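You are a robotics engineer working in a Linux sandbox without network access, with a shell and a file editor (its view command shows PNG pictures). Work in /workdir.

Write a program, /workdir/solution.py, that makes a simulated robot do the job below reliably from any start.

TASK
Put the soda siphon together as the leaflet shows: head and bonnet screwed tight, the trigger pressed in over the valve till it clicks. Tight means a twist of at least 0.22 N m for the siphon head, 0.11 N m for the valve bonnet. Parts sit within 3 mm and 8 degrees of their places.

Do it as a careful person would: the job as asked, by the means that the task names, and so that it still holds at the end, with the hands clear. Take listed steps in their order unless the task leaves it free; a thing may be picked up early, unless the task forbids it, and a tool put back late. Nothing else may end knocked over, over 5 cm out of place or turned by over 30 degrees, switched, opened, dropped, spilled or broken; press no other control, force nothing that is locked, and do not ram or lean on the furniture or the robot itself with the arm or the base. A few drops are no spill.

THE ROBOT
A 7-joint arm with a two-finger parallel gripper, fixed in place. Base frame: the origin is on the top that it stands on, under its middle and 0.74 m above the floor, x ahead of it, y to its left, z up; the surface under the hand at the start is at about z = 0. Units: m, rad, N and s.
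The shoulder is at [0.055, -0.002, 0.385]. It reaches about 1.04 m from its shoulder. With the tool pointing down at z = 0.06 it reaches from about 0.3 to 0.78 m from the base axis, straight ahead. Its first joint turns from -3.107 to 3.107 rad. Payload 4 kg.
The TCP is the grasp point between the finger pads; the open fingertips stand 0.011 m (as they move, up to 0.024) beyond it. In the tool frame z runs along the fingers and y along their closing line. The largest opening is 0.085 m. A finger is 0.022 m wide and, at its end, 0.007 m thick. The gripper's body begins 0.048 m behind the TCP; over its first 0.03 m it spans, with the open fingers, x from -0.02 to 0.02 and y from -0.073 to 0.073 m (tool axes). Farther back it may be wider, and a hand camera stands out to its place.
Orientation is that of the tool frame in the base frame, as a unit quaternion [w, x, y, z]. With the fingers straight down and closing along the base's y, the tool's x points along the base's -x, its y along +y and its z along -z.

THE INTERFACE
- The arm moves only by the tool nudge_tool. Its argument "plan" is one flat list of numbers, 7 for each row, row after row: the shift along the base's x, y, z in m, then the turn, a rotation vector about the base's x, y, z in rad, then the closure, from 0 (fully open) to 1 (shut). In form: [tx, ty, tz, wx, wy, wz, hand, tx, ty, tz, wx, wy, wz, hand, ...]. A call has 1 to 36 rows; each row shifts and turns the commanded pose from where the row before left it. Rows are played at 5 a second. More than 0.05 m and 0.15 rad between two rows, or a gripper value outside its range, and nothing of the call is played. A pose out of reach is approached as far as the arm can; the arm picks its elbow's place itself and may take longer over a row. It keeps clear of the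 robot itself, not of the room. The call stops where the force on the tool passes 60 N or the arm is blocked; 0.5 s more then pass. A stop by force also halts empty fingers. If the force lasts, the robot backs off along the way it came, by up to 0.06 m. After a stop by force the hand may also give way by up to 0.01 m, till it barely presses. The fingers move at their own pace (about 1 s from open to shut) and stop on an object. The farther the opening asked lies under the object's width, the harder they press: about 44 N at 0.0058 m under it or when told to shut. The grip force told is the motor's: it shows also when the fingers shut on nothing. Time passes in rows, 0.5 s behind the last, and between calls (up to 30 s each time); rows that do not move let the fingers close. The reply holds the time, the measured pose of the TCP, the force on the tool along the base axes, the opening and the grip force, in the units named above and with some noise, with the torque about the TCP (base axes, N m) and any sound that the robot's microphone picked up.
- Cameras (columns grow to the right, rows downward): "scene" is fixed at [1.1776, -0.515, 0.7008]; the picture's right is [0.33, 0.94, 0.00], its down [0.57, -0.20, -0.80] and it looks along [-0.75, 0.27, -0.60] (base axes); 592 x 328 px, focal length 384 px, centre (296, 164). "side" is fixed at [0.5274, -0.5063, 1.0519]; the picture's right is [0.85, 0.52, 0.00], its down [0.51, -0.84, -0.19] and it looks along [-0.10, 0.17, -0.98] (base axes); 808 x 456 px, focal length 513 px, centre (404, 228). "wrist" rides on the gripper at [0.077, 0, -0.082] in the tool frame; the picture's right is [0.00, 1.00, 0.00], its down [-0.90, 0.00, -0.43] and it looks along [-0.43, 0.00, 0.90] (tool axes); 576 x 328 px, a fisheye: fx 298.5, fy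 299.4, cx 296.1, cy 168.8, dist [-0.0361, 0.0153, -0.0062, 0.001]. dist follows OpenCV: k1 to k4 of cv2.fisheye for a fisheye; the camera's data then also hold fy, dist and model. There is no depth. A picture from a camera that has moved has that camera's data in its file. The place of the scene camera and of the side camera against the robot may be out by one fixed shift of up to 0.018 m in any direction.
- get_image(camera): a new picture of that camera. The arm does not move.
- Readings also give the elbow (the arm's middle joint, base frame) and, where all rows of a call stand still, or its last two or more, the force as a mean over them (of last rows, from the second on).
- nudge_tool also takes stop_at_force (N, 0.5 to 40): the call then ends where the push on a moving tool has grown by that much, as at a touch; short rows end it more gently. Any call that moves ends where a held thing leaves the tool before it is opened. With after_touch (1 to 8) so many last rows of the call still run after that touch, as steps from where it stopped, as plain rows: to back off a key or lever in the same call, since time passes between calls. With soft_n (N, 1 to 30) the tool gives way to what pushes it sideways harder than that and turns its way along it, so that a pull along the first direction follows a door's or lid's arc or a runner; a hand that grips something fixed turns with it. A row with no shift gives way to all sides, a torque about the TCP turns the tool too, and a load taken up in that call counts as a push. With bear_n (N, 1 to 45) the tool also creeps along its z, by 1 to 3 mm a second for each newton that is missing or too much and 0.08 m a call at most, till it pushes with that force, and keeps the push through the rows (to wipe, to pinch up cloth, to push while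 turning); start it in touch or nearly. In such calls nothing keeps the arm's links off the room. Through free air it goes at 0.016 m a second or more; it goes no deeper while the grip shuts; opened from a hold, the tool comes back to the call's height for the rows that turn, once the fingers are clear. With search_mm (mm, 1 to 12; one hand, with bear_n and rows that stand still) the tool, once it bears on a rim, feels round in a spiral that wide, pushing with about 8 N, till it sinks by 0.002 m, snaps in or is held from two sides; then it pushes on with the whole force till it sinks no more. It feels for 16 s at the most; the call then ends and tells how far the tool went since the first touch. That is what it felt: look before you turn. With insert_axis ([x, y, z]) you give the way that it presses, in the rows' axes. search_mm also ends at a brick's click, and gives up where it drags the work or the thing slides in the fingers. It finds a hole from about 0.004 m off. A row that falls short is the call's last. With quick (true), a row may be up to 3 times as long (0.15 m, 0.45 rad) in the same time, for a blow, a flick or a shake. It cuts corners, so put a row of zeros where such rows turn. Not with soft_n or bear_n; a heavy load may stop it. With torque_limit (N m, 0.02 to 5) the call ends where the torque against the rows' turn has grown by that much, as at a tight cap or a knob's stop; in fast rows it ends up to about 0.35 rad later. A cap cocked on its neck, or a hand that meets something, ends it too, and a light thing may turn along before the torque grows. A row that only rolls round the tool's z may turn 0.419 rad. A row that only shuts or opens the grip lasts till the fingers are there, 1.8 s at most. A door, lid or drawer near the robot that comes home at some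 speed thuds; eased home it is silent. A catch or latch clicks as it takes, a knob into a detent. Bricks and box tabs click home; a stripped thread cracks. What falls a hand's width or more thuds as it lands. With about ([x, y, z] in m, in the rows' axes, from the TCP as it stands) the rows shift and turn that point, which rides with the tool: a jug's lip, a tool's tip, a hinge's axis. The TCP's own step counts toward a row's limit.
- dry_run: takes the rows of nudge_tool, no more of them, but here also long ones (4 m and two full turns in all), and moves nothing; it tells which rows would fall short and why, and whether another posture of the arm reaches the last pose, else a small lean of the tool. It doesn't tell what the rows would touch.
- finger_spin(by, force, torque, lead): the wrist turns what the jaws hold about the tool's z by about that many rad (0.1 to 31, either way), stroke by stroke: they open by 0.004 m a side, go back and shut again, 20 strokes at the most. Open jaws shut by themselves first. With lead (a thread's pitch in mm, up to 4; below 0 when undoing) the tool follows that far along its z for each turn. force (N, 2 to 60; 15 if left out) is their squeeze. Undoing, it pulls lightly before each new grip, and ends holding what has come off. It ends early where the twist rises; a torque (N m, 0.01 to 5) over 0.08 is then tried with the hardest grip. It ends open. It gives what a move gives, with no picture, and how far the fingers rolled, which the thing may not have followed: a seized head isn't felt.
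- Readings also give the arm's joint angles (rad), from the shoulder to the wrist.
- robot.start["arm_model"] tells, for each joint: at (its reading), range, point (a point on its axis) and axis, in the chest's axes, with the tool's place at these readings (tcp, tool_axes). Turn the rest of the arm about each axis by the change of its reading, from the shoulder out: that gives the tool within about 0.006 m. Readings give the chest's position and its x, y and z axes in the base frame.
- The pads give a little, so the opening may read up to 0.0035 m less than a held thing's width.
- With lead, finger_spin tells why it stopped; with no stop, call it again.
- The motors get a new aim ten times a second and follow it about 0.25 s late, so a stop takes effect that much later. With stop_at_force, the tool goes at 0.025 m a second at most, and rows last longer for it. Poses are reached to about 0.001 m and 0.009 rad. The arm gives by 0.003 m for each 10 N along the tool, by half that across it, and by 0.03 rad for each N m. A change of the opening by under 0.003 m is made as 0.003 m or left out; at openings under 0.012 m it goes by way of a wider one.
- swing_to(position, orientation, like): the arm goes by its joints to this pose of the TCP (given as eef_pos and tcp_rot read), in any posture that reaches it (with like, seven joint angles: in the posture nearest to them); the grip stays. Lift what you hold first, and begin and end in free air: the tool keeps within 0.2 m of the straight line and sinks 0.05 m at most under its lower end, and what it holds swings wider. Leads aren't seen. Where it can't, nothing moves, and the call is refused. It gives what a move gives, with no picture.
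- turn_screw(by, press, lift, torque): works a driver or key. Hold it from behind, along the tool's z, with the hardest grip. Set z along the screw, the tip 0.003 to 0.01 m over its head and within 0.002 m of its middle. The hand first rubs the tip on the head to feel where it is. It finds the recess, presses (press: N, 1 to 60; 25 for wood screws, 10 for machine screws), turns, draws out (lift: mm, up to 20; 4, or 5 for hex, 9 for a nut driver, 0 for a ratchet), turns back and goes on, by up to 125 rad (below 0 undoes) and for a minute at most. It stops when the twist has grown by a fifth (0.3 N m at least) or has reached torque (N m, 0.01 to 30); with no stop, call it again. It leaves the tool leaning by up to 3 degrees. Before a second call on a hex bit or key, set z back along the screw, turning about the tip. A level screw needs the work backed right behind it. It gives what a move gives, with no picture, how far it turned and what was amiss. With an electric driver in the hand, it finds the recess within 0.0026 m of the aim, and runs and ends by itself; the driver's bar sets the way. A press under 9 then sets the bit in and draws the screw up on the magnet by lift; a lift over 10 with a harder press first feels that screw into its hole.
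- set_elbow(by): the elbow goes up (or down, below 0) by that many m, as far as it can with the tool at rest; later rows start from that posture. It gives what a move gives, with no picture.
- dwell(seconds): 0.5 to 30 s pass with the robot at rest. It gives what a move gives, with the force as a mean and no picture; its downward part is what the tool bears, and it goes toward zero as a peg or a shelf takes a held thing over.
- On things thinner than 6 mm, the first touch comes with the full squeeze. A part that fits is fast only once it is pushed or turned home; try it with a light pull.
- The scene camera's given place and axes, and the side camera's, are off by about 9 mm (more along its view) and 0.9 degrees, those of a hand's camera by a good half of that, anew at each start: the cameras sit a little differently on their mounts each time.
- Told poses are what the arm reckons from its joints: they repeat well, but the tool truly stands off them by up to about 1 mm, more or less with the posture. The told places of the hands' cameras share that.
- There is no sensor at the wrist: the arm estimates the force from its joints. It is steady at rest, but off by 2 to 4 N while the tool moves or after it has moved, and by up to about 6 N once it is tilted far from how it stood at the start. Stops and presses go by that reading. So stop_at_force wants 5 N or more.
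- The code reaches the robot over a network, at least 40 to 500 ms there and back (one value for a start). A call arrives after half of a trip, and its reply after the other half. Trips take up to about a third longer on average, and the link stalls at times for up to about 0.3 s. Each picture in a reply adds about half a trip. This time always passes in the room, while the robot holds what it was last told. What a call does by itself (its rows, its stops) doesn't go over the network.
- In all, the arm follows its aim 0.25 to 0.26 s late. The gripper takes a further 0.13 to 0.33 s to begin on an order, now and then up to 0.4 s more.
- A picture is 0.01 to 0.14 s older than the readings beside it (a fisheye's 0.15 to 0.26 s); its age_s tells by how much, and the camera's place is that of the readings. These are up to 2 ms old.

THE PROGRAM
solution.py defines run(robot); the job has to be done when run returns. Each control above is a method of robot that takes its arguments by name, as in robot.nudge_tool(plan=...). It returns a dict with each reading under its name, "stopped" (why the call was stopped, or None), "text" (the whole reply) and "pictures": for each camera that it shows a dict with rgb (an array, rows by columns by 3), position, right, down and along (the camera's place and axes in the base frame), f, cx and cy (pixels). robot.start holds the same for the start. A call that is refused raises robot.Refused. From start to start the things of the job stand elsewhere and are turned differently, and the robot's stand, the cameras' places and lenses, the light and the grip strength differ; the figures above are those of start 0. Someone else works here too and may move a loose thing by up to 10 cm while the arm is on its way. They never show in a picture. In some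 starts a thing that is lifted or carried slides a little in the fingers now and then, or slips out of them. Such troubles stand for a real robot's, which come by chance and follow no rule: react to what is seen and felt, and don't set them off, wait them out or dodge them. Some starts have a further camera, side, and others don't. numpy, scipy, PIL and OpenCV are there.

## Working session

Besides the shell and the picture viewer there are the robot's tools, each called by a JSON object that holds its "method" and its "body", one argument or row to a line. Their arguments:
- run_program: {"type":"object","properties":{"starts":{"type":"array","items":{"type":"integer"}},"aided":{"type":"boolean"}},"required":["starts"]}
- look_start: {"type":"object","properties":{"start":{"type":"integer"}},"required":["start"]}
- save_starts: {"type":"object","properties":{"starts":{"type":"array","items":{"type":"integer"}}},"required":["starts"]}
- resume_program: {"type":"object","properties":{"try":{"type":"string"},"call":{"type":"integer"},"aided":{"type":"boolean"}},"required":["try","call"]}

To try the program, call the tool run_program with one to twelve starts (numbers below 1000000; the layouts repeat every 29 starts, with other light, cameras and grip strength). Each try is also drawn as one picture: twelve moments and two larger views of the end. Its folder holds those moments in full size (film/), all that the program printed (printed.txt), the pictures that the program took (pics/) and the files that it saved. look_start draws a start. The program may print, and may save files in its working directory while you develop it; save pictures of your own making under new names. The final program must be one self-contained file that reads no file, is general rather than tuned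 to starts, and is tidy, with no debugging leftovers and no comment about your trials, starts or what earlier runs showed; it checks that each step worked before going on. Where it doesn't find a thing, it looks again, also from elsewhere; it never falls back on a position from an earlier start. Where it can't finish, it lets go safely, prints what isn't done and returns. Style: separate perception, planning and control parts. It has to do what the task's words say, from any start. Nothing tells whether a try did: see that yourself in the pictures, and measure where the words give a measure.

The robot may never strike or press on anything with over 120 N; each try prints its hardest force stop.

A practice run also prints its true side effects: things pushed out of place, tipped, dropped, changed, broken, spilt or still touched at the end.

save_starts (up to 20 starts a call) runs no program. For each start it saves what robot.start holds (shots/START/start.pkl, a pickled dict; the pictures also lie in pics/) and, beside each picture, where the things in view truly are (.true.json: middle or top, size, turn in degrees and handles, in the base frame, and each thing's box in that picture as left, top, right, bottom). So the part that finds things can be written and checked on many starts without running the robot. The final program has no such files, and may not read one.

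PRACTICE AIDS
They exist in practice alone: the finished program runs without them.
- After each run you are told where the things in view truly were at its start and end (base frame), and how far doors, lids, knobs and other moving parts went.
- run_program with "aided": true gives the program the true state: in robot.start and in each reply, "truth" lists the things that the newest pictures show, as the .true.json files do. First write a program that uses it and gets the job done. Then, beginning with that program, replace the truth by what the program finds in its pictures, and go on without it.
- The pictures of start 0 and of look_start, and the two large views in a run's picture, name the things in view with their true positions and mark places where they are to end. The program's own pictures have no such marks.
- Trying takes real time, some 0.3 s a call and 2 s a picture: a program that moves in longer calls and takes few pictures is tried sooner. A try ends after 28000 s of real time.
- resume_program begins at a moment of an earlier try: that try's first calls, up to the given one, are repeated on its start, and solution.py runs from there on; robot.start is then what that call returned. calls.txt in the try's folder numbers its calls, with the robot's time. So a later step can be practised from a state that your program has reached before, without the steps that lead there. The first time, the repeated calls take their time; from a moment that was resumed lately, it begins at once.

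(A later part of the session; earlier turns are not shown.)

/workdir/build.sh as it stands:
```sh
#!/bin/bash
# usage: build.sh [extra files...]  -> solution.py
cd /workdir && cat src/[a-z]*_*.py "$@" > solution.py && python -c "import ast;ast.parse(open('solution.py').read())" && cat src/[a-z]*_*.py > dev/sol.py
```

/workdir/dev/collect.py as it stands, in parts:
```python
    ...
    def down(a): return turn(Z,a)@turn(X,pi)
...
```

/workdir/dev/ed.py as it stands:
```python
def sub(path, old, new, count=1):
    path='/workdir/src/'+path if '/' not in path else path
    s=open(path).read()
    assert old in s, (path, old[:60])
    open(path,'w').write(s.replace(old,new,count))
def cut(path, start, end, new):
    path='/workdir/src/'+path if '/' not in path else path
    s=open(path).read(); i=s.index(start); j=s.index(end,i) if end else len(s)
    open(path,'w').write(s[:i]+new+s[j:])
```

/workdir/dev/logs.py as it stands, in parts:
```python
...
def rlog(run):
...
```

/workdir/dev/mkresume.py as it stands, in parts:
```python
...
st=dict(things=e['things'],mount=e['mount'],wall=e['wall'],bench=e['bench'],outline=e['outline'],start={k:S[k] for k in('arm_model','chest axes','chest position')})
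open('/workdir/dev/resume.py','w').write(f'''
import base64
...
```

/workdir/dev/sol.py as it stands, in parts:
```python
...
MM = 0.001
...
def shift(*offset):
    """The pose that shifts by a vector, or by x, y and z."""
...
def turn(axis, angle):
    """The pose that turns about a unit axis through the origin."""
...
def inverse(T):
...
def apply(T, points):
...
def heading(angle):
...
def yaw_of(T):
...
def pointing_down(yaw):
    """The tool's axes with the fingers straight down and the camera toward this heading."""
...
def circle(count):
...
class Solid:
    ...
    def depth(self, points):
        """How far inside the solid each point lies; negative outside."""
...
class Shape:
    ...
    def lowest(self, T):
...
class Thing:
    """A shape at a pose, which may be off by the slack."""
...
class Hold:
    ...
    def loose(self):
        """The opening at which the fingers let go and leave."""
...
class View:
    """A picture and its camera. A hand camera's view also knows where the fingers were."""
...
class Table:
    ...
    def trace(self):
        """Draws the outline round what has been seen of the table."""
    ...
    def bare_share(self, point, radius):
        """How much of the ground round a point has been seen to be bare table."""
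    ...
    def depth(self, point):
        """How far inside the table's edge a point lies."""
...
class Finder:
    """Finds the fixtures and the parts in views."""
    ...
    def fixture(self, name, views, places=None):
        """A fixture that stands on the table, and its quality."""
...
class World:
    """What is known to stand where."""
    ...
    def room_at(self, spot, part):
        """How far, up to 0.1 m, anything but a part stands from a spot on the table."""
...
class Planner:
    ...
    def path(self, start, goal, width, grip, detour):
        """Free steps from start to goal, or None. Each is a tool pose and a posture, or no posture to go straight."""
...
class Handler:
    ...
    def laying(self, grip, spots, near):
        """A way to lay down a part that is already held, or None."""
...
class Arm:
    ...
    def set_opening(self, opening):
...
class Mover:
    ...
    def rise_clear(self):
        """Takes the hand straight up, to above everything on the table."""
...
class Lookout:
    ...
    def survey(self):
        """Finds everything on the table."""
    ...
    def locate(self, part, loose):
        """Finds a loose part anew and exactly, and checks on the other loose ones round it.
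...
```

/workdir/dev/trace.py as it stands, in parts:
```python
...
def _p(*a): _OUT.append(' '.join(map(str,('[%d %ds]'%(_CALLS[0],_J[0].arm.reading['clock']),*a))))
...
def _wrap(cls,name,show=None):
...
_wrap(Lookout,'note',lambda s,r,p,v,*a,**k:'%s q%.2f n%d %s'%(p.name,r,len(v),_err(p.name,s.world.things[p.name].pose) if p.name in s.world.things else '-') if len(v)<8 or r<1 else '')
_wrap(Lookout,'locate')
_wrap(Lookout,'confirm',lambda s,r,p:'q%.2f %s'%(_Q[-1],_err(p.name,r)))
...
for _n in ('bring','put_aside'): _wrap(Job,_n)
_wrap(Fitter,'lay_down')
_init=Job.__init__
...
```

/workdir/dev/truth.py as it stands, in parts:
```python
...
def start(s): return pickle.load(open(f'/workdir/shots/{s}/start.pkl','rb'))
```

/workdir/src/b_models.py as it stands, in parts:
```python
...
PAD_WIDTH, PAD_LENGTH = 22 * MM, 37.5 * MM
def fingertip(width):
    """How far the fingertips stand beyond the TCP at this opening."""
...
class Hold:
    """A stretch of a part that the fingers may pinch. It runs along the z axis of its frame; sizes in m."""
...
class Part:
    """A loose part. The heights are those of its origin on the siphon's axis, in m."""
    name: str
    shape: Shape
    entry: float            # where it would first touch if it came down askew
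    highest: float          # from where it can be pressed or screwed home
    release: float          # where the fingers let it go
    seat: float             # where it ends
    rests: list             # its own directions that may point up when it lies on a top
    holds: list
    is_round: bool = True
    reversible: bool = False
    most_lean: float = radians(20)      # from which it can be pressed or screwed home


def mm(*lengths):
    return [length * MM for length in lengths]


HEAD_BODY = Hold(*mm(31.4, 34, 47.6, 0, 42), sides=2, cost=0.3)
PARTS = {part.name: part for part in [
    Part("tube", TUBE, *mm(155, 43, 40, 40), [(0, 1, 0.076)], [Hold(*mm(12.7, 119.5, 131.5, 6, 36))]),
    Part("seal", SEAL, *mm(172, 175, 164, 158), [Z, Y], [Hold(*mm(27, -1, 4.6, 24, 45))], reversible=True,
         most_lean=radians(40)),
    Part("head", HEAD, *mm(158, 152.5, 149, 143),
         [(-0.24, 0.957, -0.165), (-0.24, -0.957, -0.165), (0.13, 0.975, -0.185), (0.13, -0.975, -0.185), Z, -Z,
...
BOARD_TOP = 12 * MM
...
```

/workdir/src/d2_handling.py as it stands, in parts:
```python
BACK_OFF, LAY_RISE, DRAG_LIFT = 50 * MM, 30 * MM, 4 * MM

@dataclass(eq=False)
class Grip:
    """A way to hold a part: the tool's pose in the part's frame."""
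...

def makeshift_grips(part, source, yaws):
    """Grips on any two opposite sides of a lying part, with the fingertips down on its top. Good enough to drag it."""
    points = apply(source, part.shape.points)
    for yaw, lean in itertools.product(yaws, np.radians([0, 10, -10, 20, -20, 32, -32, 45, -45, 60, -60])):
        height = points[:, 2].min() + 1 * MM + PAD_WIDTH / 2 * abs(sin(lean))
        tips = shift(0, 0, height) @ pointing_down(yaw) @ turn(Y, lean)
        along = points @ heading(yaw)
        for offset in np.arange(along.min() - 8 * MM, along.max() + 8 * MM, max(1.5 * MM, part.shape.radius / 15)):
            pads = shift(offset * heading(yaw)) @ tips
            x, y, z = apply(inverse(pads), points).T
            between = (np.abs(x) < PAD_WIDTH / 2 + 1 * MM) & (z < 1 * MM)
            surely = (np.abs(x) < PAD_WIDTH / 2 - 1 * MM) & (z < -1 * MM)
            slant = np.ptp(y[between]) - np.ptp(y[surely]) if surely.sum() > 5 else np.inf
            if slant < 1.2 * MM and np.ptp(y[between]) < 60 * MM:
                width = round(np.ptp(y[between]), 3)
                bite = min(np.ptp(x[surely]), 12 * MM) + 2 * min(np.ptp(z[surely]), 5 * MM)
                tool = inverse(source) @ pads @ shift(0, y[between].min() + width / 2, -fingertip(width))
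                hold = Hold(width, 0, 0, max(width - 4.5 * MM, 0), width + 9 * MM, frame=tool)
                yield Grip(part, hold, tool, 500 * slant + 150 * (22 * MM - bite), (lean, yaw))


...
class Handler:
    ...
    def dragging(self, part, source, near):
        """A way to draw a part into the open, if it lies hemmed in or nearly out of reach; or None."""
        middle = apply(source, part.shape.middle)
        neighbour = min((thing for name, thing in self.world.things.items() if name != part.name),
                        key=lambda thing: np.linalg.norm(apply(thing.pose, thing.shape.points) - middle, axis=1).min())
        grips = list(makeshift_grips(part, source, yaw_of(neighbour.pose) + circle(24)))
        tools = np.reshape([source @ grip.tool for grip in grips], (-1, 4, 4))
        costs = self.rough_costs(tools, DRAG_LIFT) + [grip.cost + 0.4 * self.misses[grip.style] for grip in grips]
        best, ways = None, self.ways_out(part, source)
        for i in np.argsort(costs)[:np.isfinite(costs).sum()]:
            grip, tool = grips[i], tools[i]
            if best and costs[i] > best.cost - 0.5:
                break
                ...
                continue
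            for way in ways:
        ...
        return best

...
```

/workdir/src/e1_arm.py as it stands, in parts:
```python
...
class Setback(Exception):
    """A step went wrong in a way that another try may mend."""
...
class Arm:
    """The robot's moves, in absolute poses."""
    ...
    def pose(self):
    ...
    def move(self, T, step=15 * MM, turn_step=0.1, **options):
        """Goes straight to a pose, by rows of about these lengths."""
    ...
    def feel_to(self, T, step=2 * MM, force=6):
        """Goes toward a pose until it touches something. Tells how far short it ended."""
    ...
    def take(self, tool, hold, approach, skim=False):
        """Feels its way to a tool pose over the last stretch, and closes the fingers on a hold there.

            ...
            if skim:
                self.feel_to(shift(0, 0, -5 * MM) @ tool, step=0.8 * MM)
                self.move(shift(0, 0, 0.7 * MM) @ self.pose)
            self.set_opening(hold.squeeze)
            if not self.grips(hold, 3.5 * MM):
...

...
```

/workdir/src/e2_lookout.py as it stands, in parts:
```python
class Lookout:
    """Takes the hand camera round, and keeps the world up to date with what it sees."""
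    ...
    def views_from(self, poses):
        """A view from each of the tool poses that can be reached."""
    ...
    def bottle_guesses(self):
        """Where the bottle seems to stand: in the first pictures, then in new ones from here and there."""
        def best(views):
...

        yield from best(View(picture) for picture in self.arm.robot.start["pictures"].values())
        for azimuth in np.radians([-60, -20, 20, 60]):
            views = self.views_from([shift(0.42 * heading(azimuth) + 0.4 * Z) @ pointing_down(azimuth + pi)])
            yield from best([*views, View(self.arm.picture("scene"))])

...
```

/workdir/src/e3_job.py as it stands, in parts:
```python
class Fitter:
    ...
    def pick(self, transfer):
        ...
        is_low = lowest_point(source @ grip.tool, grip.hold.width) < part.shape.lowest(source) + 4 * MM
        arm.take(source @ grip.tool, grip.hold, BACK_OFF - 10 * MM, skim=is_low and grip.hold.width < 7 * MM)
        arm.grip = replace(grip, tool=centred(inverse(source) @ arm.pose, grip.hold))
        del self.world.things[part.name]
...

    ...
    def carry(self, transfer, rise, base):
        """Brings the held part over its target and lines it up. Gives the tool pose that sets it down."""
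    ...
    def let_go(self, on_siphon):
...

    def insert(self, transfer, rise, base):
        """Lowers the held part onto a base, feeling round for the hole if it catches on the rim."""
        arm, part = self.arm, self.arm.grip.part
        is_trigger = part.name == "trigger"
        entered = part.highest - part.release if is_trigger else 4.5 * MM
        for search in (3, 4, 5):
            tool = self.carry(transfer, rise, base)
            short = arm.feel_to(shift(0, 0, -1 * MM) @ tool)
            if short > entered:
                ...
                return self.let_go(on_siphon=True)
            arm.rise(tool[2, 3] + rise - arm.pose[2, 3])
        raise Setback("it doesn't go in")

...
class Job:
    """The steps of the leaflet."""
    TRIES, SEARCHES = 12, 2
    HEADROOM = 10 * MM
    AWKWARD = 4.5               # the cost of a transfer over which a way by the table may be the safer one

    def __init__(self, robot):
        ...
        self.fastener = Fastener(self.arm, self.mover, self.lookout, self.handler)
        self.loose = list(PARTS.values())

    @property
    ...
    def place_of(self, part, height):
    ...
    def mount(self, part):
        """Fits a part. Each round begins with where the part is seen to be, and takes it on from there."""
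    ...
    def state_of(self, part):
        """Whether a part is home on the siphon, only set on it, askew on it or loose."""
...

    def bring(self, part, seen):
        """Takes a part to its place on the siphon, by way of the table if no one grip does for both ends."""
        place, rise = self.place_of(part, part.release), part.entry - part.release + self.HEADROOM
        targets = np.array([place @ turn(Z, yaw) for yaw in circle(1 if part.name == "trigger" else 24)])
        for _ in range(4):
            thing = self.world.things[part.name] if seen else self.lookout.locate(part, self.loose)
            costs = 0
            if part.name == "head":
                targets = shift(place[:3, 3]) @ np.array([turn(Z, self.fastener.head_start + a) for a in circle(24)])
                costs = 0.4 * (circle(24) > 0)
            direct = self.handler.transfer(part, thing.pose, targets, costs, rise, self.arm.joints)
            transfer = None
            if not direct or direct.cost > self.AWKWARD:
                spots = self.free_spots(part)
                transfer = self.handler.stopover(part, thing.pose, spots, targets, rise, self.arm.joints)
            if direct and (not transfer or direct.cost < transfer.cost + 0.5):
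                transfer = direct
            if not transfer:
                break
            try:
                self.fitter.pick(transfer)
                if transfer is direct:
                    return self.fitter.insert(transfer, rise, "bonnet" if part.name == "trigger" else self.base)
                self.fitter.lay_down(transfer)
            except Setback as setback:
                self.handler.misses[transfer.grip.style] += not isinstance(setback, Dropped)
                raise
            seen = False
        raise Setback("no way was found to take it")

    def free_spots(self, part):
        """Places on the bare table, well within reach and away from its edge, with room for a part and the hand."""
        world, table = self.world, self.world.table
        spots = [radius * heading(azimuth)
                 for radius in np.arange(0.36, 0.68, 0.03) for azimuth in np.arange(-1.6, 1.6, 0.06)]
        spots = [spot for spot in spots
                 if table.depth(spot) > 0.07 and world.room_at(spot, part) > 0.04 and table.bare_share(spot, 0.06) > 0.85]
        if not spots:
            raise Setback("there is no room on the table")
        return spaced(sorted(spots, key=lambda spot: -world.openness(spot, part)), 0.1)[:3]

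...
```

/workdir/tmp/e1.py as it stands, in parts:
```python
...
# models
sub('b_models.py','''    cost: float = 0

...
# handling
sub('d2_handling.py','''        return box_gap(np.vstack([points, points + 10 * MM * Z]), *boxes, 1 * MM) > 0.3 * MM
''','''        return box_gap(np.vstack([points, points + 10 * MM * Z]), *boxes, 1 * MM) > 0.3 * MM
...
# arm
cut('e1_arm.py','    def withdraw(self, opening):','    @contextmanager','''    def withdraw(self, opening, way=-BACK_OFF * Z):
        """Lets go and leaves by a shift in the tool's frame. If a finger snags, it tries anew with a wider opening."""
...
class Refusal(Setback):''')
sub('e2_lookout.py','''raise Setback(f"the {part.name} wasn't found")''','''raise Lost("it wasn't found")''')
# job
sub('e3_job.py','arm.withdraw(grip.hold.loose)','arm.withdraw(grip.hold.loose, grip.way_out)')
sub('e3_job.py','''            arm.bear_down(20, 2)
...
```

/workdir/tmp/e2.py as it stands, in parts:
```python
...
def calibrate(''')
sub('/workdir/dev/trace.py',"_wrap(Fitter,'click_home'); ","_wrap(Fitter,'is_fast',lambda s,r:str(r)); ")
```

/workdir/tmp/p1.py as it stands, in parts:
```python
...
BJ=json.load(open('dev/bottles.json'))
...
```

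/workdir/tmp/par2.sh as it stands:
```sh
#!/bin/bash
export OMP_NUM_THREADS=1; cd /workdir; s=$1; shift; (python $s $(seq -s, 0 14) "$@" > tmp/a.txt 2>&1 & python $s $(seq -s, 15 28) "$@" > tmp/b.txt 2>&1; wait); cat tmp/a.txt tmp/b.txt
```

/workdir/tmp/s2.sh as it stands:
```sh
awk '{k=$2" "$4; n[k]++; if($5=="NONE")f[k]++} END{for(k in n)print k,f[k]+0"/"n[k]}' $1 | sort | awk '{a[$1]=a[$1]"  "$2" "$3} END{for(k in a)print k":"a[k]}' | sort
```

```bash
cd /workdir && PYTHONPATH=dev python - <<'E'
from ed import *
cut('d2_handling.py','def makeshift_grips','@dataclass\nclass Transfer','''def pinch_cost(points):
    """Cost, middle and width of what the pads would close on. The points are in the frame of the fingertips."""
    beyond = np.maximum(np.abs(points[:, 0]) - PAD_WIDTH / 2, points[:, 2])
    maybe, (x, y, z) = points[beyond < 1 * MM, 1], points[beyond < -1 * MM].T
    if len(y) < 6 or not 3 * MM < np.ptp(maybe) < 60 * MM:
        return np.inf, 0, 0
    one, other = x[y > y.max() - 0.7 * MM], x[y < y.min() + 0.7 * MM]
    skew = max(0, one.min() - other.max(), other.min() - one.max()) / np.ptp(maybe)
    taper = np.ptp(maybe) - np.ptp(y)
    bite = min(np.ptp(x), 12 * MM) + 2 * min(np.ptp(z), 5 * MM)
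    cost = 4 * skew + 500 * taper + 150 * (22 * MM - bite) if skew < 0.4 and taper < 1.2 * MM else np.inf
    return cost, (maybe.min() + maybe.max()) / 2, round(np.ptp(maybe), 3)


def makeshift_grips(part, source, yaws):
    """Grips on any two opposite sides of a lying part, with the fingertips down on its top. They do for dragging."""
    points = apply(source, part.shape.points)
    for yaw, lean in itertools.product(yaws, np.radians([0, 10, -10, 20, -20, 32, -32, 45, -45, 60, -60])):
        height = points[:, 2].min() + 1 * MM + PAD_WIDTH / 2 * abs(sin(lean))
        tips, along = shift(0, 0, height) @ pointing_down(yaw) @ turn(Y, lean), points @ heading(yaw)
        for offset in np.arange(along.min() - 8 * MM, along.max() + 8 * MM, max(1.5 * MM, part.shape.radius / 15)):
            pads = shift(offset * heading(yaw)) @ tips
            cost, middle, width = pinch_cost(apply(inverse(pads), points))
            if cost < np.inf:
                tool = inverse(source) @ pads @ shift(0, middle, -fingertip(width))
                hold = Hold(width, 0, 0, max(width - 4.5 * MM, 0), width + 9 * MM, frame=tool)
                yield Grip(part, hold, tool, cost, (lean, round(yaw, 1)))


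''')
sub('d2_handling.py','''        grips = list(makeshift_grips(part, source, yaw_of(neighbour.pose) + circle(24)))
''','''        yaws = np.r_[yaw_of(neighbour.pose) + circle(24), atan2(source[1, 2], source[0, 2]) + circle(4)]
        grips = list(makeshift_grips(part, source, yaws))
''')
sub('e1_arm.py','''                self.move(shift(0, 0, 0.7 * MM) @ self.pose)
''','''                self.move(shift(0, 0, 0.3 * MM + fingertip(hold.width) - fingertip(hold.opening)) @ self.pose)
''')
sub('e3_job.py','''        arm.take(source @ grip.tool, grip.hold, BACK_OFF - 10 * MM, skim=is_low and grip.hold.width < 7 * MM)
''','''        is_slight = grip.hold.width < 7 * MM or transfer.lift == DRAG_LIFT
        arm.take(source @ grip.tool, grip.hold, BACK_OFF - 10 * MM, skim=is_low and is_slight)
''')
sub('e3_job.py','''    def insert(self, transfer''','''    def drag(self, transfer):
        """Draws the held part along, just above the table, and sets it down."""
        arm = self.arm
        arm.feel_to(shift((transfer.target - transfer.source)[:3, 3]) @ arm.aim, step=5 * MM, force=8)
        arm.feel_to(shift(0, 0, -max(arm.grip.part.shape.lowest(arm.held), 1 * MM)) @ arm.aim)
        self.let_go(on_siphon=False)

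    def insert(self, transfer''')
cut('e3_job.py','''    def bring(self''','''    def free_spots''','''    def bring(self, part, seen):
        """Takes a part to its place on the siphon, by way of the table if no one grip does for both ends."""
        for _ in range(5):
            thing = self.world.things[part.name] if seen else self.lookout.locate(part, self.loose)
            transfer, put = self.next_move(part, thing.pose)
            try:
                self.fitter.pick(transfer)
                self.failed_picks = 0
                if put is None:
                    return self.fitter.insert(transfer, "bonnet" if part.name == "trigger" else self.base)
                put(transfer)
            except Setback as setback:
                if not isinstance(setback, Dropped):
                    self.handler.misses[transfer.grip.style] += 1
                    self.failed_picks += self.arm.grip is None
                raise
            seen = False
        raise Setback("it doesn't come to lie so that it can be fitted")

    def next_move(self, part, source):
        """The transfer to make next, and how to put the part on the table unless it goes right onto the siphon."""
        handler, place, near = self.handler, self.place_of(part, part.release), self.arm.joints
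        if part.name == "head":
            place = shift(place[:3, 3]) @ turn(Z, self.fastener.head_start)
        yaws = circle(1 if part.name == "trigger" else 24)
        targets = np.array([place @ turn(Z, yaw) for yaw in yaws])
        direct = handler.transfer(part, source, targets, 0.4 * (yaws > 0) * (part.name == "head"), part.rise, near)
        moves = [(direct.cost, direct, None)] if direct else []
        if not direct or direct.cost > self.AWKWARD:
            stopover = handler.stopover(part, source, self.free_spots(part), targets, part.rise, near)
            moves += [(stopover.cost + 0.5, stopover, self.fitter.lay_down)] if stopover else []
        if (not moves or self.failed_picks % 3 == 2) and part.shape.lowest(source) < BOARD_TOP / 2:
            dragging = handler.dragging(part, source, near)
            moves += [(0, dragging, self.fitter.drag)] if dragging else []
        if not moves:
            raise Setback("no way was found to take it")
        return min(moves, key=lambda move: move[0])[1:]

''')
sub('e3_job.py','''    def insert(self, transfer, rise, base):
        """Lowers the held part onto a base, feeling round for the hole if it catches on the rim."""
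        arm, part = self.arm, self.arm.grip.part
''','''    def insert(self, transfer, base):
        """Lowers the held part onto a base, feeling round for the hole if it catches on the rim."""
        arm, part = self.arm, self.arm.grip.part
''')
sub('e3_job.py','self.carry(transfer, rise, base)\n            short','self.carry(transfer, part.rise, base)\n            short')
sub('e3_job.py','arm.rise(tool[2, 3] + rise - arm.pose[2, 3])','arm.rise(tool[2, 3] + part.rise - arm.pose[2, 3])')
sub('e3_job.py','''    HEADROOM = 10 * MM
''','')
sub('e3_job.py','''        self.loose = list(PARTS.values())
''','''        self.loose, self.failed_picks = list(PARTS.values()), 0
''')
sub('b_models.py','''    most_lean: float = radians(20)      # from which it can be pressed or screwed home
''','''    most_lean: float = radians(20)      # from which it can be pressed or screwed home

    @property
    def rise(self):
        """How far over the height of its release it is lined up."""
        return self.entry - self.release + 10 * MM
''')
E
./build.sh; (timeout 1500 tmp/par2.sh tmp/p2.py tube,seal,stem,spring,bonnet,trigger any,edge,flush > tmp/p2_after.txt &) ; sleep 5; cat dev/resume.py | tail -20 | cut -c1-200; sed -n 236,246p runs/035_start44/calls.txt
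```

```text
import base64
_ST=pickle.loads(base64.b64decode(b'gASVWxAAAAAAAAB9lCiMBnRoaW5nc5R9lCiMBXN0YW5klIwWbnVtcHkuX2NvcmUubXVsdGlhcnJheZSMDF9yZWNvbnN0cnVjdJSTlIwFbnVtcHmUjAduZGFycmF5lJOUSwCFlEMBYpSHlFKUKEsBSwRLBIaUaAeMBWR0
_K=Kinematics.__init__
Kinematics.__init__=lambda s,start:_K(s,_ST['start'])
def _assemble(self):
    w=self.world; ALL={**{n:p.shape for n,p in PARTS.items()},**FIXTURES,'stand':STAND}
    w.things={n:Thing(ALL[n],T,s) for n,(T,s) in _ST['things'].items()}; w.wall=_ST['wall']; w.unknown_below=0; w.table.outline=_ST['outline']
    cv2.fillConvexPoly(w.table.bare.view(np.uint8),((_ST['outline'][:,0]-w.table.CORNER)/w.table.CELL).astype(np.int32),1)
    self.lookout.mount=_ST['mount']; self.lookout.bench=_ST['bench']
    names=list(PARTS); self.loose=[PARTS[n] for n in names[names.index('trigger'):]]; part=self.loose[0]
    if True:
        bring=self.bring; first=[1]
        def once(p,seen):
            if first: first.pop(); return
            return bring(p,seen)
        self.bring=once
    self.mount(part)
Job.assemble=_assemble
236 539.8 s get_image
237 541.4 s swing_to
238 548.1 s swing_to
239 549.1 s swing_to
240 549.1 s get_image
241 553.6 s swing_to
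242 555.1 s swing_to
243 556.0 s swing_to
244 556.1 s get_image
245 557.1 s swing_to
246 562.1 s swing_to
```

```bash
cd /workdir && PYTHONPATH=dev python - <<'E'
from ed import *
sub('e3_job.py','''        if not direct or direct.cost > self.AWKWARD:
            stopover = handler.stopover(part, source, self.free_spots(part), targets, part.rise, near)
''','''        if (not direct or direct.cost > self.AWKWARD) and (spots := self.free_spots(part)):
            stopover = handler.stopover(part, source, spots, targets, part.rise, near)
''')
sub('e3_job.py','part.shape.lowest(source) < BOARD_TOP / 2','part.shape.lowest(source) < 1.5 * BOARD_TOP')
sub('e3_job.py','''        if not spots:
            raise Setback("there is no room on the table")
''','')
sub('e3_job.py','''        spots = [spot for spot in spots
                 if table.depth(spot) > 0.07 and world.room_at(spot, part) > 0.04 and table.bare_share(spot, 0.06) > 0.85]
''','''        spots = [spot for spot in spots if table.depth(spot) > 0.07 and world.room_at(spot, part) > 0.04
                 and table.bare_share(spot, 0.06) > 0.85]
''')
sub('e3_job.py','''        arm = self.arm
        transfer = self.handler.laying(arm.grip, self.free_spots(arm.grip.part), arm.joints)
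''','''        spots = self.free_spots(self.arm.grip.part)
        transfer = spots and self.handler.laying(self.arm.grip, spots, self.arm.joints)
''')
E
cat > dev/mkresume2.py <<'E'
# usage: mkresume2.py PART [last]  -> dev/resume.py: surveys anew, then fits PART (development only)
import sys
part=sys.argv[1]; last=sys.argv[2] if len(sys.argv)>2 else part
open('/workdir/dev/resume.py','w').write(f'''
def _assemble(self):
    self.mover.rise_clear(); self.arm.set_opening(0.085); self.lookout.survey()
    names=list(PARTS)
    for n in names[:names.index({part!r})]: self.world.things.pop(n,None)
    for n in names[:names.index({part!r})]:
        p=PARTS[n]
        if n=='head': self.state_of(p)
        else: self.world.things[n]=Thing(p.shape,self.place_of(p,p.seat),0)
        self.loose.remove(p)
    for n in names[names.index({part!r}):names.index({last!r})+1]:
        self.mount(PARTS[n]); self.loose.remove(PARTS[n])
Job.assemble=_assemble
''')
E
sleep 200; cat tmp/a.txt tmp/b.txt | wc -l
```

```text
175
```

```bash
cd /workdir && python dev/mkresume2.py spring && ./build.sh dev/trace.py dev/resume.py
```

```text
(no output)
```

{"method": "resume_program", "body": {
  "try": "035_start44",
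  "call": 220,
  "aided": true
}}

```text
start 44: the program ran to its end; ended at 640 s after 52 calls; force stops 0; side effects: none; picture: runs/036_start44/film.png
truly, at the start (base frame, m): dip tube middle [0.215, -0.308, 0.078], turned 6.0 degrees; neck seal middle [0.274, -0.302, 0.027], turned 6.0 degrees; valve stem middle [0.397, -0.312, 0.023], turned -46.0 degrees; valve spring middle [0.531, -0.404, 0.012], turned -44.0 degrees; siphon head middle [0.676, -0.313, 0.016], turned 160.0 degrees; valve bonnet middle [0.572, -0.349, 0.011], turned 166.0 degrees; siphon trigger middle [0.844, -0.32, 0.007], turned -166.0 degrees; siphon bottle middle [0.5, -0.24, 0.078], turned 0.0 degrees; leaflet middle [0.489, 0.035, 0.133], turned -19.0 degrees; parts board middle [0.74, -0.2, 0.017], turned 0.0 degrees
truly, at the end (base frame, m): dip tube middle [0.501, -0.24, 0.106], turned 41.0 degrees; neck seal middle [0.501, -0.241, 0.16], turned 41.0 degrees; valve stem middle [0.5, -0.24, 0.2], turned 95.0 degrees; valve spring middle [0.327, -0.349, 0.006], turned -82.0 degrees; siphon head middle [0.491, -0.233, 0.172], turned 142.0 degrees; valve bonnet middle [0.572, -0.349, 0.011], turned 166.0 degrees; siphon trigger middle [0.844, -0.32, 0.007], turned -166.0 degrees; siphon bottle middle [0.5, -0.24, 0.078], turned -1.0 degrees; leaflet middle [0.489, 0.035, 0.133], turned -19.0 degrees; parts board middle [0.74, -0.2, 0.017], turned 0.0 degrees
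Not finished: the bottle wasn't found. Still to be fitted: tube, seal, head, stem, spring, bonnet, trigger.
```

```bash
cd /workdir && cat runs/036_start44/trace.txt; cat > tmp/q.py <<'E'
import sys; sys.path[:0]=['dev','tmp']
from logs import *
L=rlog('036_start44'); f=Finder(World())
for e in L:
    t,q=f.fixture('bottle',[e['view']]); print(e['i'],e['call'],e['cam'],round(q,2),t and t.middle.round(3))
E
OMP_NUM_THREADS=1 python tmp/q.py; python tmp/v.py 036_start44 raw:0 raw:2 raw:3 raw:4 raw:5 raw:6; cat tmp/a.txt tmp/b.txt > tmp/p2_after.txt; tmp/s2.sh tmp/p2_after.txt
```

```text
[41 612s]     survey swing  [501.7 147.5 372.5] F [1.3, 0.4, 0.0] tz 0.05 w85.2 ['stopped: the arm was blocked (hand on something outside)']
[51 638s] SETBACK in survey the bottle wasn't found
0 5 wrist 0.83 [ 0.49 -0.23  0.08]
1 6 scene 1.14 [ 0.52 -0.2   0.08]
2 8 wrist 0.45 [ 0.49 -0.25  0.08]
3 10 wrist 0.45 [ 0.51 -0.24  0.08]
4 12 wrist 0.54 [ 0.51 -0.23  0.08]
5 14 wrist 0.73 [ 0.49 -0.23  0.08]
6 16 wrist 0.97 [ 0.49 -0.24  0.08]
7 17 scene 1.13 [ 0.52 -0.21  0.08]
8 19 wrist 0.51 [ 0.49 -0.23  0.08]
9 21 wrist 0.54 [ 0.51 -0.23  0.08]
10 23 wrist 0.62 [ 0.5  -0.24  0.08]
11 25 wrist 0.57 [ 0.49 -0.25  0.08]
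12 28 wrist 1.14 [ 0.5  -0.25  0.08]
13 29 scene 1.12 [ 0.52 -0.21  0.08]
14 32 wrist 0.48 [ 0.49 -0.23  0.08]
15 34 wrist 0.46 [ 0.51 -0.23  0.08]
16 36 wrist 0.25 [ 0.51 -0.24  0.08]
17 38 wrist -0.01 [ 0.5  -0.24  0.08]
18 43 scene 1.13 [ 0.52 -0.21  0.08]
19 45 wrist 0.5 [ 0.49 -0.23  0.08]
20 47 wrist 0.53 [ 0.5  -0.23  0.08]
21 49 wrist 0.65 [ 0.5  -0.24  0.08]
22 51 wrist 0.58 [ 0.49 -0.25  0.08]
bonnet:  - 0/29  holder 2/28  leaflet 2/17  pin_board 0/3  stand 0/8  tube_board 0/2
seal:  - 0/29  holder 0/14  leaflet 1/21  pin_board 0/3  stand 7/12  tube_board 0/8
spring:  - 0/29  holder 1/18  leaflet 1/23  pin_board 1/4  stand 3/4  tube_board 1/9
stem:  - 0/29  holder 1/27  leaflet 0/13  pin_board 0/8  stand 5/7  tube_board 0/3
trigger:  - 0/29  holder 0/16  leaflet 1/16  pin_board 0/8  stand 0/7  tube_board 0/11
tube:  - 0/29  holder 0/17  leaflet 2/18  pin_board 0/3  stand 1/11  tube_board 0/9
```

View /workdir/tmp/m1.png

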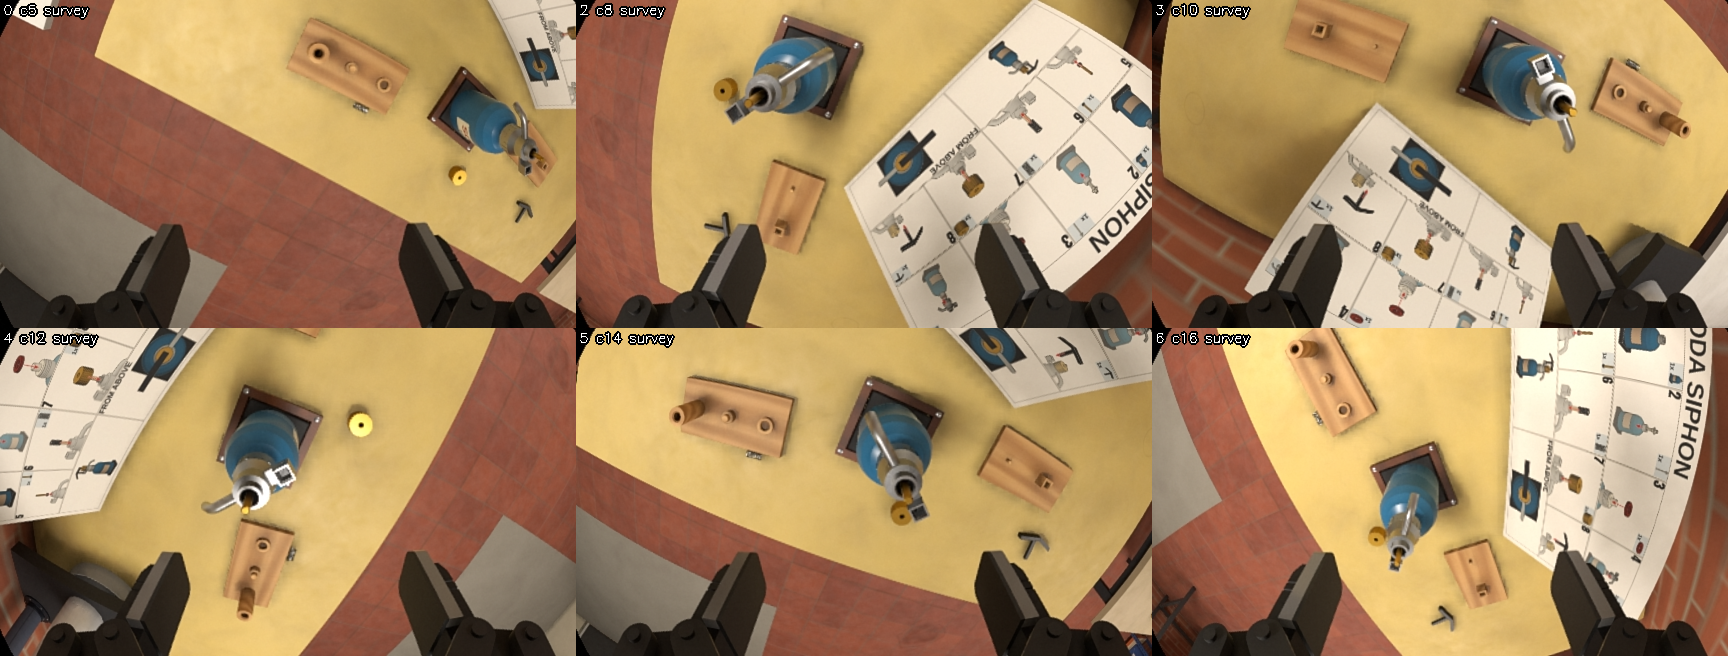

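```bash
cd /workdir && cat > tmp/q.py <<'E'
import sys; sys.path[:0]=['dev','tmp']
from p1 import *
for s in range(29):
    st=TR.start(s); bx,by,yaw=BJ[str(s)]; B=shift(bx,by,0)@turn(Z,radians(yaw))
    print(s,np.round(st['eef_pos'],2),apply(inverse(B),st['eef_pos']).round(2)[:2],end=' | ')
E
OMP_NUM_THREADS=1 python tmp/q.py
PYTHONPATH=dev python - <<'E'
from ed import *
sub('e2_lookout.py','''        """Where the bottle seems to stand: in the first pictures, then in new ones from here and there."""''','''        """Where the bottle seems to stand: in the first pictures, then in new ones to all sides from higher up."""''')
sub('e2_lookout.py','''        yield from best(View(picture) for picture in self.arm.robot.start["pictures"].values())
        for azimuth in np.radians([-60, -20, 20, 60]):
            views = self.views_from([shift(0.42 * heading(azimuth) + 0.4 * Z) @ pointing_down(azimuth + pi)])
''','''        start = self.arm.robot.start
        yield from best(View(picture) for picture in start["pictures"].values())
        for yaw in circle(6):
            views = self.views_from([shift(*start["eef_pos"][:2], 0.45) @ pointing_down(yaw)])
''')
sub('/workdir/dev/mkresume2.py','''def _assemble(self):
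''','''_fs=Lookout.find_siphon
def _fs2(self):
    global SURE
    SURE=0.3
    try: return _fs(self)
    finally: SURE=0.9
Lookout.find_siphon=_fs2
_lr=Lookout.look_round
Lookout.look_round=lambda s,m,h,side_step=0:_lr(s,m,max(h,0.275),side_step)
def _assemble(self):
''')
E
python dev/mkresume2.py spring && ./build.sh dev/trace.py dev/resume.py
```

```text
0 [ 0.22 -0.4   0.35] [-0.23 -0.16] | 1 [0.39 0.16 0.34] [-0.11  0.3 ] | 2 [ 0.36 -0.37  0.36] [-0.03  0.14] | 3 [0.46 0.28 0.35] [ 0.09 -0.29] | 4 [ 0.42 -0.36  0.33] [-0.08 -0.12] | 5 [ 0.54 -0.06  0.27] [0.09 0.08] | 6 [0.32 0.4  0.38] [ 0.16 -0.36] | 7 [ 0.18 -0.51  0.28] [-0.01 -0.1 ] | 8 [ 0.41 -0.35  0.32] [-0.09 -0.11] | 9 [ 0.35 -0.3   0.33] [-0.05 -0.06] | 10 [ 0.54 -0.    0.3 ] [0.14 0.24] | 11 [ 0.48 -0.33  0.32] [ 0.08 -0.19] | 12 [0.37 0.26 0.29] [ 0.18 -0.07] | 13 [ 0.46 -0.02  0.36] [0.01 0.22] | 14 [ 0.51 -0.2   0.33] [ 0.01 -0.06] | 15 [0.53 0.12 0.32] [0.03 0.36] | 16 [-0.1  -0.45  0.28] [-0.26 -0.3 ] | 17 [ 0.53 -0.14  0.31] [0.03 0.05] | 18 [0.52 0.07 0.38] [0.12 0.31] | 19 [0.41 0.15 0.36] [-0.1  -0.04] | 20 [ 0.27 -0.37  0.36] [-0.18 -0.13] | 21 [ 0.32 -0.31  0.32] [-0.23 -0.07] | 22 [ 0.51 -0.2   0.38] [ 0.11 -0.01] | 23 [0.52 0.15 0.36] [0.12 0.29] | 24 [ 0.28 -0.36  0.34] [-0.28 -0.21] | 25 [ 0.53 -0.05  0.32] [0.02 0.24] | 26 [ 0.5  -0.04  0.32] [-0.05  0.1 ] | 27 [ 0.25 -0.38  0.35] [-0.2  -0.14] | 28 [ 0.46 -0.24  0.37] [-0.06  0.25] | 
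```

{"method": "resume_program", "body": {
  "try": "035_start44",
  "call": 220,
  "aided": true
}}

```text
start 44: the program ran to its end; ended at 868 s after 168 calls; force stops 0; side effects: none; picture: runs/037_start44/film.png
truly, at the start (base frame, m): dip tube middle [0.215, -0.308, 0.078], turned 6.0 degrees; neck seal middle [0.274, -0.302, 0.027], turned 6.0 degrees; valve stem middle [0.397, -0.312, 0.023], turned -46.0 degrees; valve spring middle [0.531, -0.404, 0.012], turned -44.0 degrees; siphon head middle [0.676, -0.313, 0.016], turned 160.0 degrees; valve bonnet middle [0.572, -0.349, 0.011], turned 166.0 degrees; siphon trigger middle [0.844, -0.32, 0.007], turned -166.0 degrees; siphon bottle middle [0.5, -0.24, 0.078], turned 0.0 degrees; leaflet middle [0.489, 0.035, 0.133], turned -19.0 degrees; parts board middle [0.74, -0.2, 0.017], turned 0.0 degrees
truly, at the end (base frame, m): valve stem middle [0.5, -0.24, 0.2], turned 95.0 degrees; valve spring middle [0.499, -0.24, 0.196], turned -2.0 degrees; siphon head middle [0.491, -0.233, 0.172], turned 142.0 degrees; valve bonnet middle [0.572, -0.349, 0.011], turned 166.0 degrees; siphon trigger middle [0.844, -0.32, 0.007], turned -166.0 degrees; siphon bottle middle [0.5, -0.24, 0.078], turned -1.0 degrees; leaflet middle [0.489, 0.035, 0.133], turned -19.0 degrees; parts board middle [0.274, -0.302, 0.036], turned 6.0 degrees
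The spring: it slipped out of the fingers.
The spring: the fingers closed to 18.4 mm on it.
The siphon is put together.
```

```bash
cd /workdir && cat runs/037_start44/trace.txt | cut -c1-190; python tmp/c.py 037_start44 40 150 | grep -v swing
```

```text
[29 575s] note tube q0.20 n12 -
[29 575s] note head q0.52 n12 -
[29 575s] note bonnet q0.98 n12 err[-2.2  0.9 -0.1] tilt 0/0
[29 575s] note seal q0.41 n12 -
[29 575s] note stem q0.51 n12 -
[29 575s] survey mount [1.2 2.2 7.4] err[-1.6  0.4  3.5] tilt 0/0 missing ['tube', 'seal', 'head', 'stem'] cpu 19
[33 602s] on_siphon head q1.35 off [0.4 0.1 0.5] err[-0.1  0.2  0.8] tilt 1/0 yaw 140/142
[33 602s] state_of head home
[41 620s] note spring q0.97 n2 err[-0.6  0.6  0.2] tilt 96/90
[46 636s] note spring q0.96 n3 err[-0.5  0.8 -0.2] tilt 90/90
[46 636s] transfer spring NONE
[46 636s] transfer spring NONE
[46 636s] stopover NONE
[51 652s] confirm q0.73 err[ 0.   0.8 -0.2] tilt 90/90
[57 662s] pick w24.0 f24
[70 683s] note spring q0.79 n2 err[-2.4  1.1 -0.2] tilt 90/90
[75 697s] note spring q0.99 n3 err[-1.4  1.4 -0.2] tilt 90/90
[75 697s] transfer spring a90 back2 up0 tilt0 g0.1 c2.0
[80 706s] confirm q1.28 err[-1.4  0.9 -0.2] tilt 90/90
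[84 713s] pick w11.6 f18
[87 720s]     insert swing  [ 416.4 -231.7  196.2] F [4.1, 0.7, 1.2] tz 0.49 w10.4 ['heard: thud', 'stopped: the held thing left the tool']
[87 720s] SETBACK in insert it slipped out of the fingers
[91 725s] note spring q1.24 n2 err[-1.  -6.3 -0.2] tilt 90/90
[98 738s] note spring q0.93 n2 err[-1.3  0.7 -0.2] tilt 90/90
[102 747s] note spring q1.03 n3 err[-0.2  1.1 -0.2] tilt 90/90
[102 747s] transfer spring NONE
[102 747s] transfer spring NONE
[102 747s] stopover NONE
[107 760s] confirm q1.12 err[-1.3  1.4 -0.2] tilt 90/90
[110 766s]     pick nudge stop_a=6 [ 273.3 -244.8   25.4] F [1.5, -2.6, 1.1] tz 0.12 w32.4 ['stopped in row 5: force']
[114 771s] SETBACK in pick the fingers closed to 18.4 mm on it
[122 783s] note spring q1.04 n2 err[-0.3  0.8 -0.2] tilt 90/90
[122 783s] note spring q1.01 n1 err[-0.3  0.9 -0.2] tilt 90/90
[131 801s] note spring q1.00 n2 err[-0.4  0.1 -0.2] tilt 90/90
[135 808s] note spring q1.06 n3 err[-0.3  0.4 -0.2] tilt 90/90
[135 808s] transfer spring a90 back2 up0 tilt0 g0.1 c3.2
[141 821s] confirm q1.10 err[-1.1 -0.1 -0.2] tilt 90/90
[145 827s] pick w11.6 f20
[146 830s] REFUSED swing_to it found n moved [-1.39, 0.6, -0.3, 2.36, 1.6, -0.64, -0.25] from [-1.04, 0.68, -0.57, 2.28, 0.96, 0.43, -0.06]
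[147 833s] go_straight REFUSED -> True
[151 840s] held spring moved [-0.1  0.  -0.4] rot [-0.  -2.  -0.2] e0.59 err[-0.3  0.2 -0.5] tilt 2/0
[151 840s] drift head [0.1 0.4 0. ]
[153 842s] held spring moved [ 0.  -0.1 -0.1] rot [ 0.  -1.2  0.1] e0.59 err[-0.3 -0.1 -1.1] tilt 1/2
[153 842s] drift head [-0.  -0.4 -0. ]
[155 843s] held spring moved [-0.2  0.3 -0.2] rot [-0.1 -0.3 -0.2] e0.60 err[-0.8  0.5 -1.6] tilt 1/3
[155 843s] drift head [-0.3  0.2 -0. ]
[159 852s] insert z188.9
[166 865s] state_of spring home
47 nudge 1 [] [ 303.2 -375.7   92.2] yaw 107 tilt 20 q7 -2.30 w33.2 g0 [2.6, -0.9, 0.1] 0.16 
52 nudge 2 [] [ 327.4 -355.5   65.4] yaw -84 tilt 0 q7 -0.51 w33.2 g0 [1.8, -1.2, 0.4] 0.07 
53 nudge 10 [6] [ 327.4 -355.4   24.7] yaw -84 tilt 0 q7 -0.51 w33.2 g0 [2.5, -1.9, 0.9] 0.19 
54 nudge 7 [6] [ 327.7 -355.5   22.6] yaw -84 tilt 0 q7 -0.51 w33.6 g1 [0.6, 0.1, 4.2] 0.12 
55 nudge 2 [] [ 327.7 -355.5   22.6] yaw -84 tilt 0 q7 -0.51 w33.6 g0 [0.6, -0.4, 2.4] 0.11 
56 nudge 1 [] [ 327.5 -356.    23.5] yaw -84 tilt 0 q7 -0.51 w24.0 g24 [1.3, -0.9, 4.4] 0.09 
57 nudge 2 [] [ 327.4 -355.1   25.3] yaw -84 tilt 0 q7 -0.51 w24.0 g24 [1.9, 0.1, 0.9] 0.14 
58 nudge 8 [8] [ 343.  -392.5   25.6] yaw -84 tilt 0 q7 -0.53 w24.0 g24 [0.4, -0.2, -0.8] 0.18 
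59 nudge 2 [6] [ 342.8 -392.    23.3] yaw -84 tilt 0 q7 -0.52 w24.0 g24 [0.6, -3.4, 1.5] 0.2 
60 nudge 1 [] [ 342.8 -392.    23.2] yaw -84 tilt 0 q7 -0.52 w30.4 g0 [0.6, -3.9, 0.4] 0.19 
61 nudge 6 [] [ 342.9 -392.    73.2] yaw -84 tilt 0 q7 -0.52 w30.4 g0 [1.2, -1.7, -1.0] 0.19 
76 nudge 1 [] [ 329.8 -389.5   98.4] yaw -150 tilt 22 q7 -0.86 w30.4 g0 [-0.6, -0.1, 1.6] 0.26 
81 nudge 2 [] [ 353.3 -382.7   66.5] yaw 6 tilt 0 q7 1.02 w30.4 g0 [0.0, 0.3, -0.9] 0.23 
82 nudge 10 [6] [ 353.  -383.    26.5] yaw 6 tilt 0 q7 1.02 w30.4 g0 [1.4, -1.2, 1.3] 0.21 
83 nudge 1 [] [ 353.  -383.1   26.4] yaw 6 tilt 0 q7 1.02 w11.6 g17 [1.4, -1.1, 1.6] 0.2 
84 nudge 4 [] [ 353.1 -382.8   56.5] yaw 6 tilt 0 q7 1.01 w11.6 g18 [0.5, 0.0, -1.0] 0.13 
103 nudge 1 [] [ 284.3 -276.1   91.7] yaw 167 tilt 20 q7 -1.81 w32.4 g0 [1.2, -0.7, 0.8] 0.19 
108 nudge 2 [] [ 275.4 -258.8   65. ] yaw -81 tilt 20 q7 -0.21 w32.4 g0 [2.8, -2.0, -0.2] 0.4 
109 nudge 10 [6] [ 273.3 -244.6   26.6] yaw -81 tilt 20 q7 -0.20 w32.4 g0 [3.3, -3.1, -0.2] 0.23 
110 nudge 7 [6] [ 273.3 -244.8   25.4] yaw -81 tilt 20 q7 -0.20 w32.4 g0 [1.5, -2.6, 1.1] 0.12 stopped in row 5: the force on
111 nudge 2 [] [ 273.3 -244.8   26.3] yaw -81 tilt 20 q7 -0.20 w32.4 g0 [1.0, -3.2, 1.1] 0.01 
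112 nudge 1 [] [ 273.2 -244.7   26.3] yaw -81 tilt 20 q7 -0.20 w18.4 g0 [1.2, -3.2, 1.1] 0.01 
113 nudge 1 [] [ 273.3 -244.7   26.2] yaw -81 tilt 20 q7 -0.20 w32.4 g0 [1.2, -3.2, 1.1] 0.01 
114 nudge 6 [] [ 276.8 -261.6   73.7] yaw -81 tilt 20 q7 -0.21 w32.4 g0 [2.5, 0.5, -0.2] 0.2 
136 nudge 1 [] [ 281.9 -221.5   88.9] yaw 137 tilt 30 q7 -1.09 w29.2 g0 [-0.1, 1.5, 0.0] 0.1 
142 nudge 2 [] [ 315.4 -183.1   66.4] yaw 16 tilt 0 q7 -0.41 w29.2 g0 [2.0, -2.8, 1.6] 0.23 
143 nudge 10 [6] [ 315.7 -183.2   26.6] yaw 16 tilt 0 q7 -0.82 w29.2 g0 [-1.2, -2.3, 1.0] 0.12 
144 nudge 1 [] [ 316.  -182.9   27. ] yaw 16 tilt 0 q7 -0.82 w11.6 g17 [-0.1, -2.6, 1.3] 0.1 
145 nudge 4 [] [ 315.9 -183.    56.9] yaw 16 tilt 0 q7 -0.46 w11.6 g20 [0.0, -2.2, -1.2] 0.09 
147 nudge 10 [] [ 397.7 -215.1  219.7] yaw 16 tilt 47 q7 0.40 w11.6 g20 [-0.8, 2.2, 1.9] -0.05 
```

```bash
cd /workdir && PYTHONPATH=dev python - <<'E'
from ed import *
sub('e1_arm.py','self.feel_to(shift(0, 0, -5 * MM) @ tool, step=0.8 * MM)','self.feel_to(shift(0, 0, -8 * MM) @ tool, step=0.8 * MM)')
sub('/workdir/dev/trace.py',"_wrap(Fitter,'lay_down')","_wrap(Fitter,'lay_down'); _wrap(Fitter,'drag')\n_wrap(Handler,'dragging',lambda s,r,p,*a:'lean%.0f w%.0f g%.1f c%.1f by %s'%(np.degrees(r.grip.style[0]),r.grip.hold.width*1e3,r.grip.cost,r.cost,(r.target-r.source)[:2,3]*1e3) if r else 'NONE')")
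sub('/workdir/dev/trace.py',"_wrap(Lookout,'locate')","_wrap(Lookout,'locate',lambda s,r,p,l:'%s at %s'%(p.name,r.middle*1e3))")
E
cat > dev/drops.py <<'E'


# ---- practice only: lets parts fall, to exercise the recovery ----
_DROPPED=set(); _RNG=[None]; _swing=Arm.swing
def _dropping_swing(self,T,like):
    if _RNG[0] is None: _RNG[0]=np.random.default_rng(int(self.robot.start['pictures']['scene']['rgb'].sum()))
    ok=_swing(self,T,like)
    if ok and self.grip and self.grip.part.name not in _DROPPED and _RNG[0].random()<{'head':.1,'tube':.12}.get(self.grip.part.name,.25):
        _DROPPED.add(self.grip.part.name); _p('INJECTED drop',self.grip.part.name,self.pose[:3,3]*1000)
        self.set_opening(self.grip.hold.width+12*MM)
    return ok
Arm.swing=_dropping_swing
_mount=Job.mount
def _going_on(self,part):
    try: _mount(self,part)
    except Setback as e:
        print('GAVE UP',part.name)
        if part.name in('head','tube'): raise
Job.mount=_going_on
E
./build.sh dev/trace.py dev/drops.py; cp -r src bak/src_038
```

```text
(no output)
```

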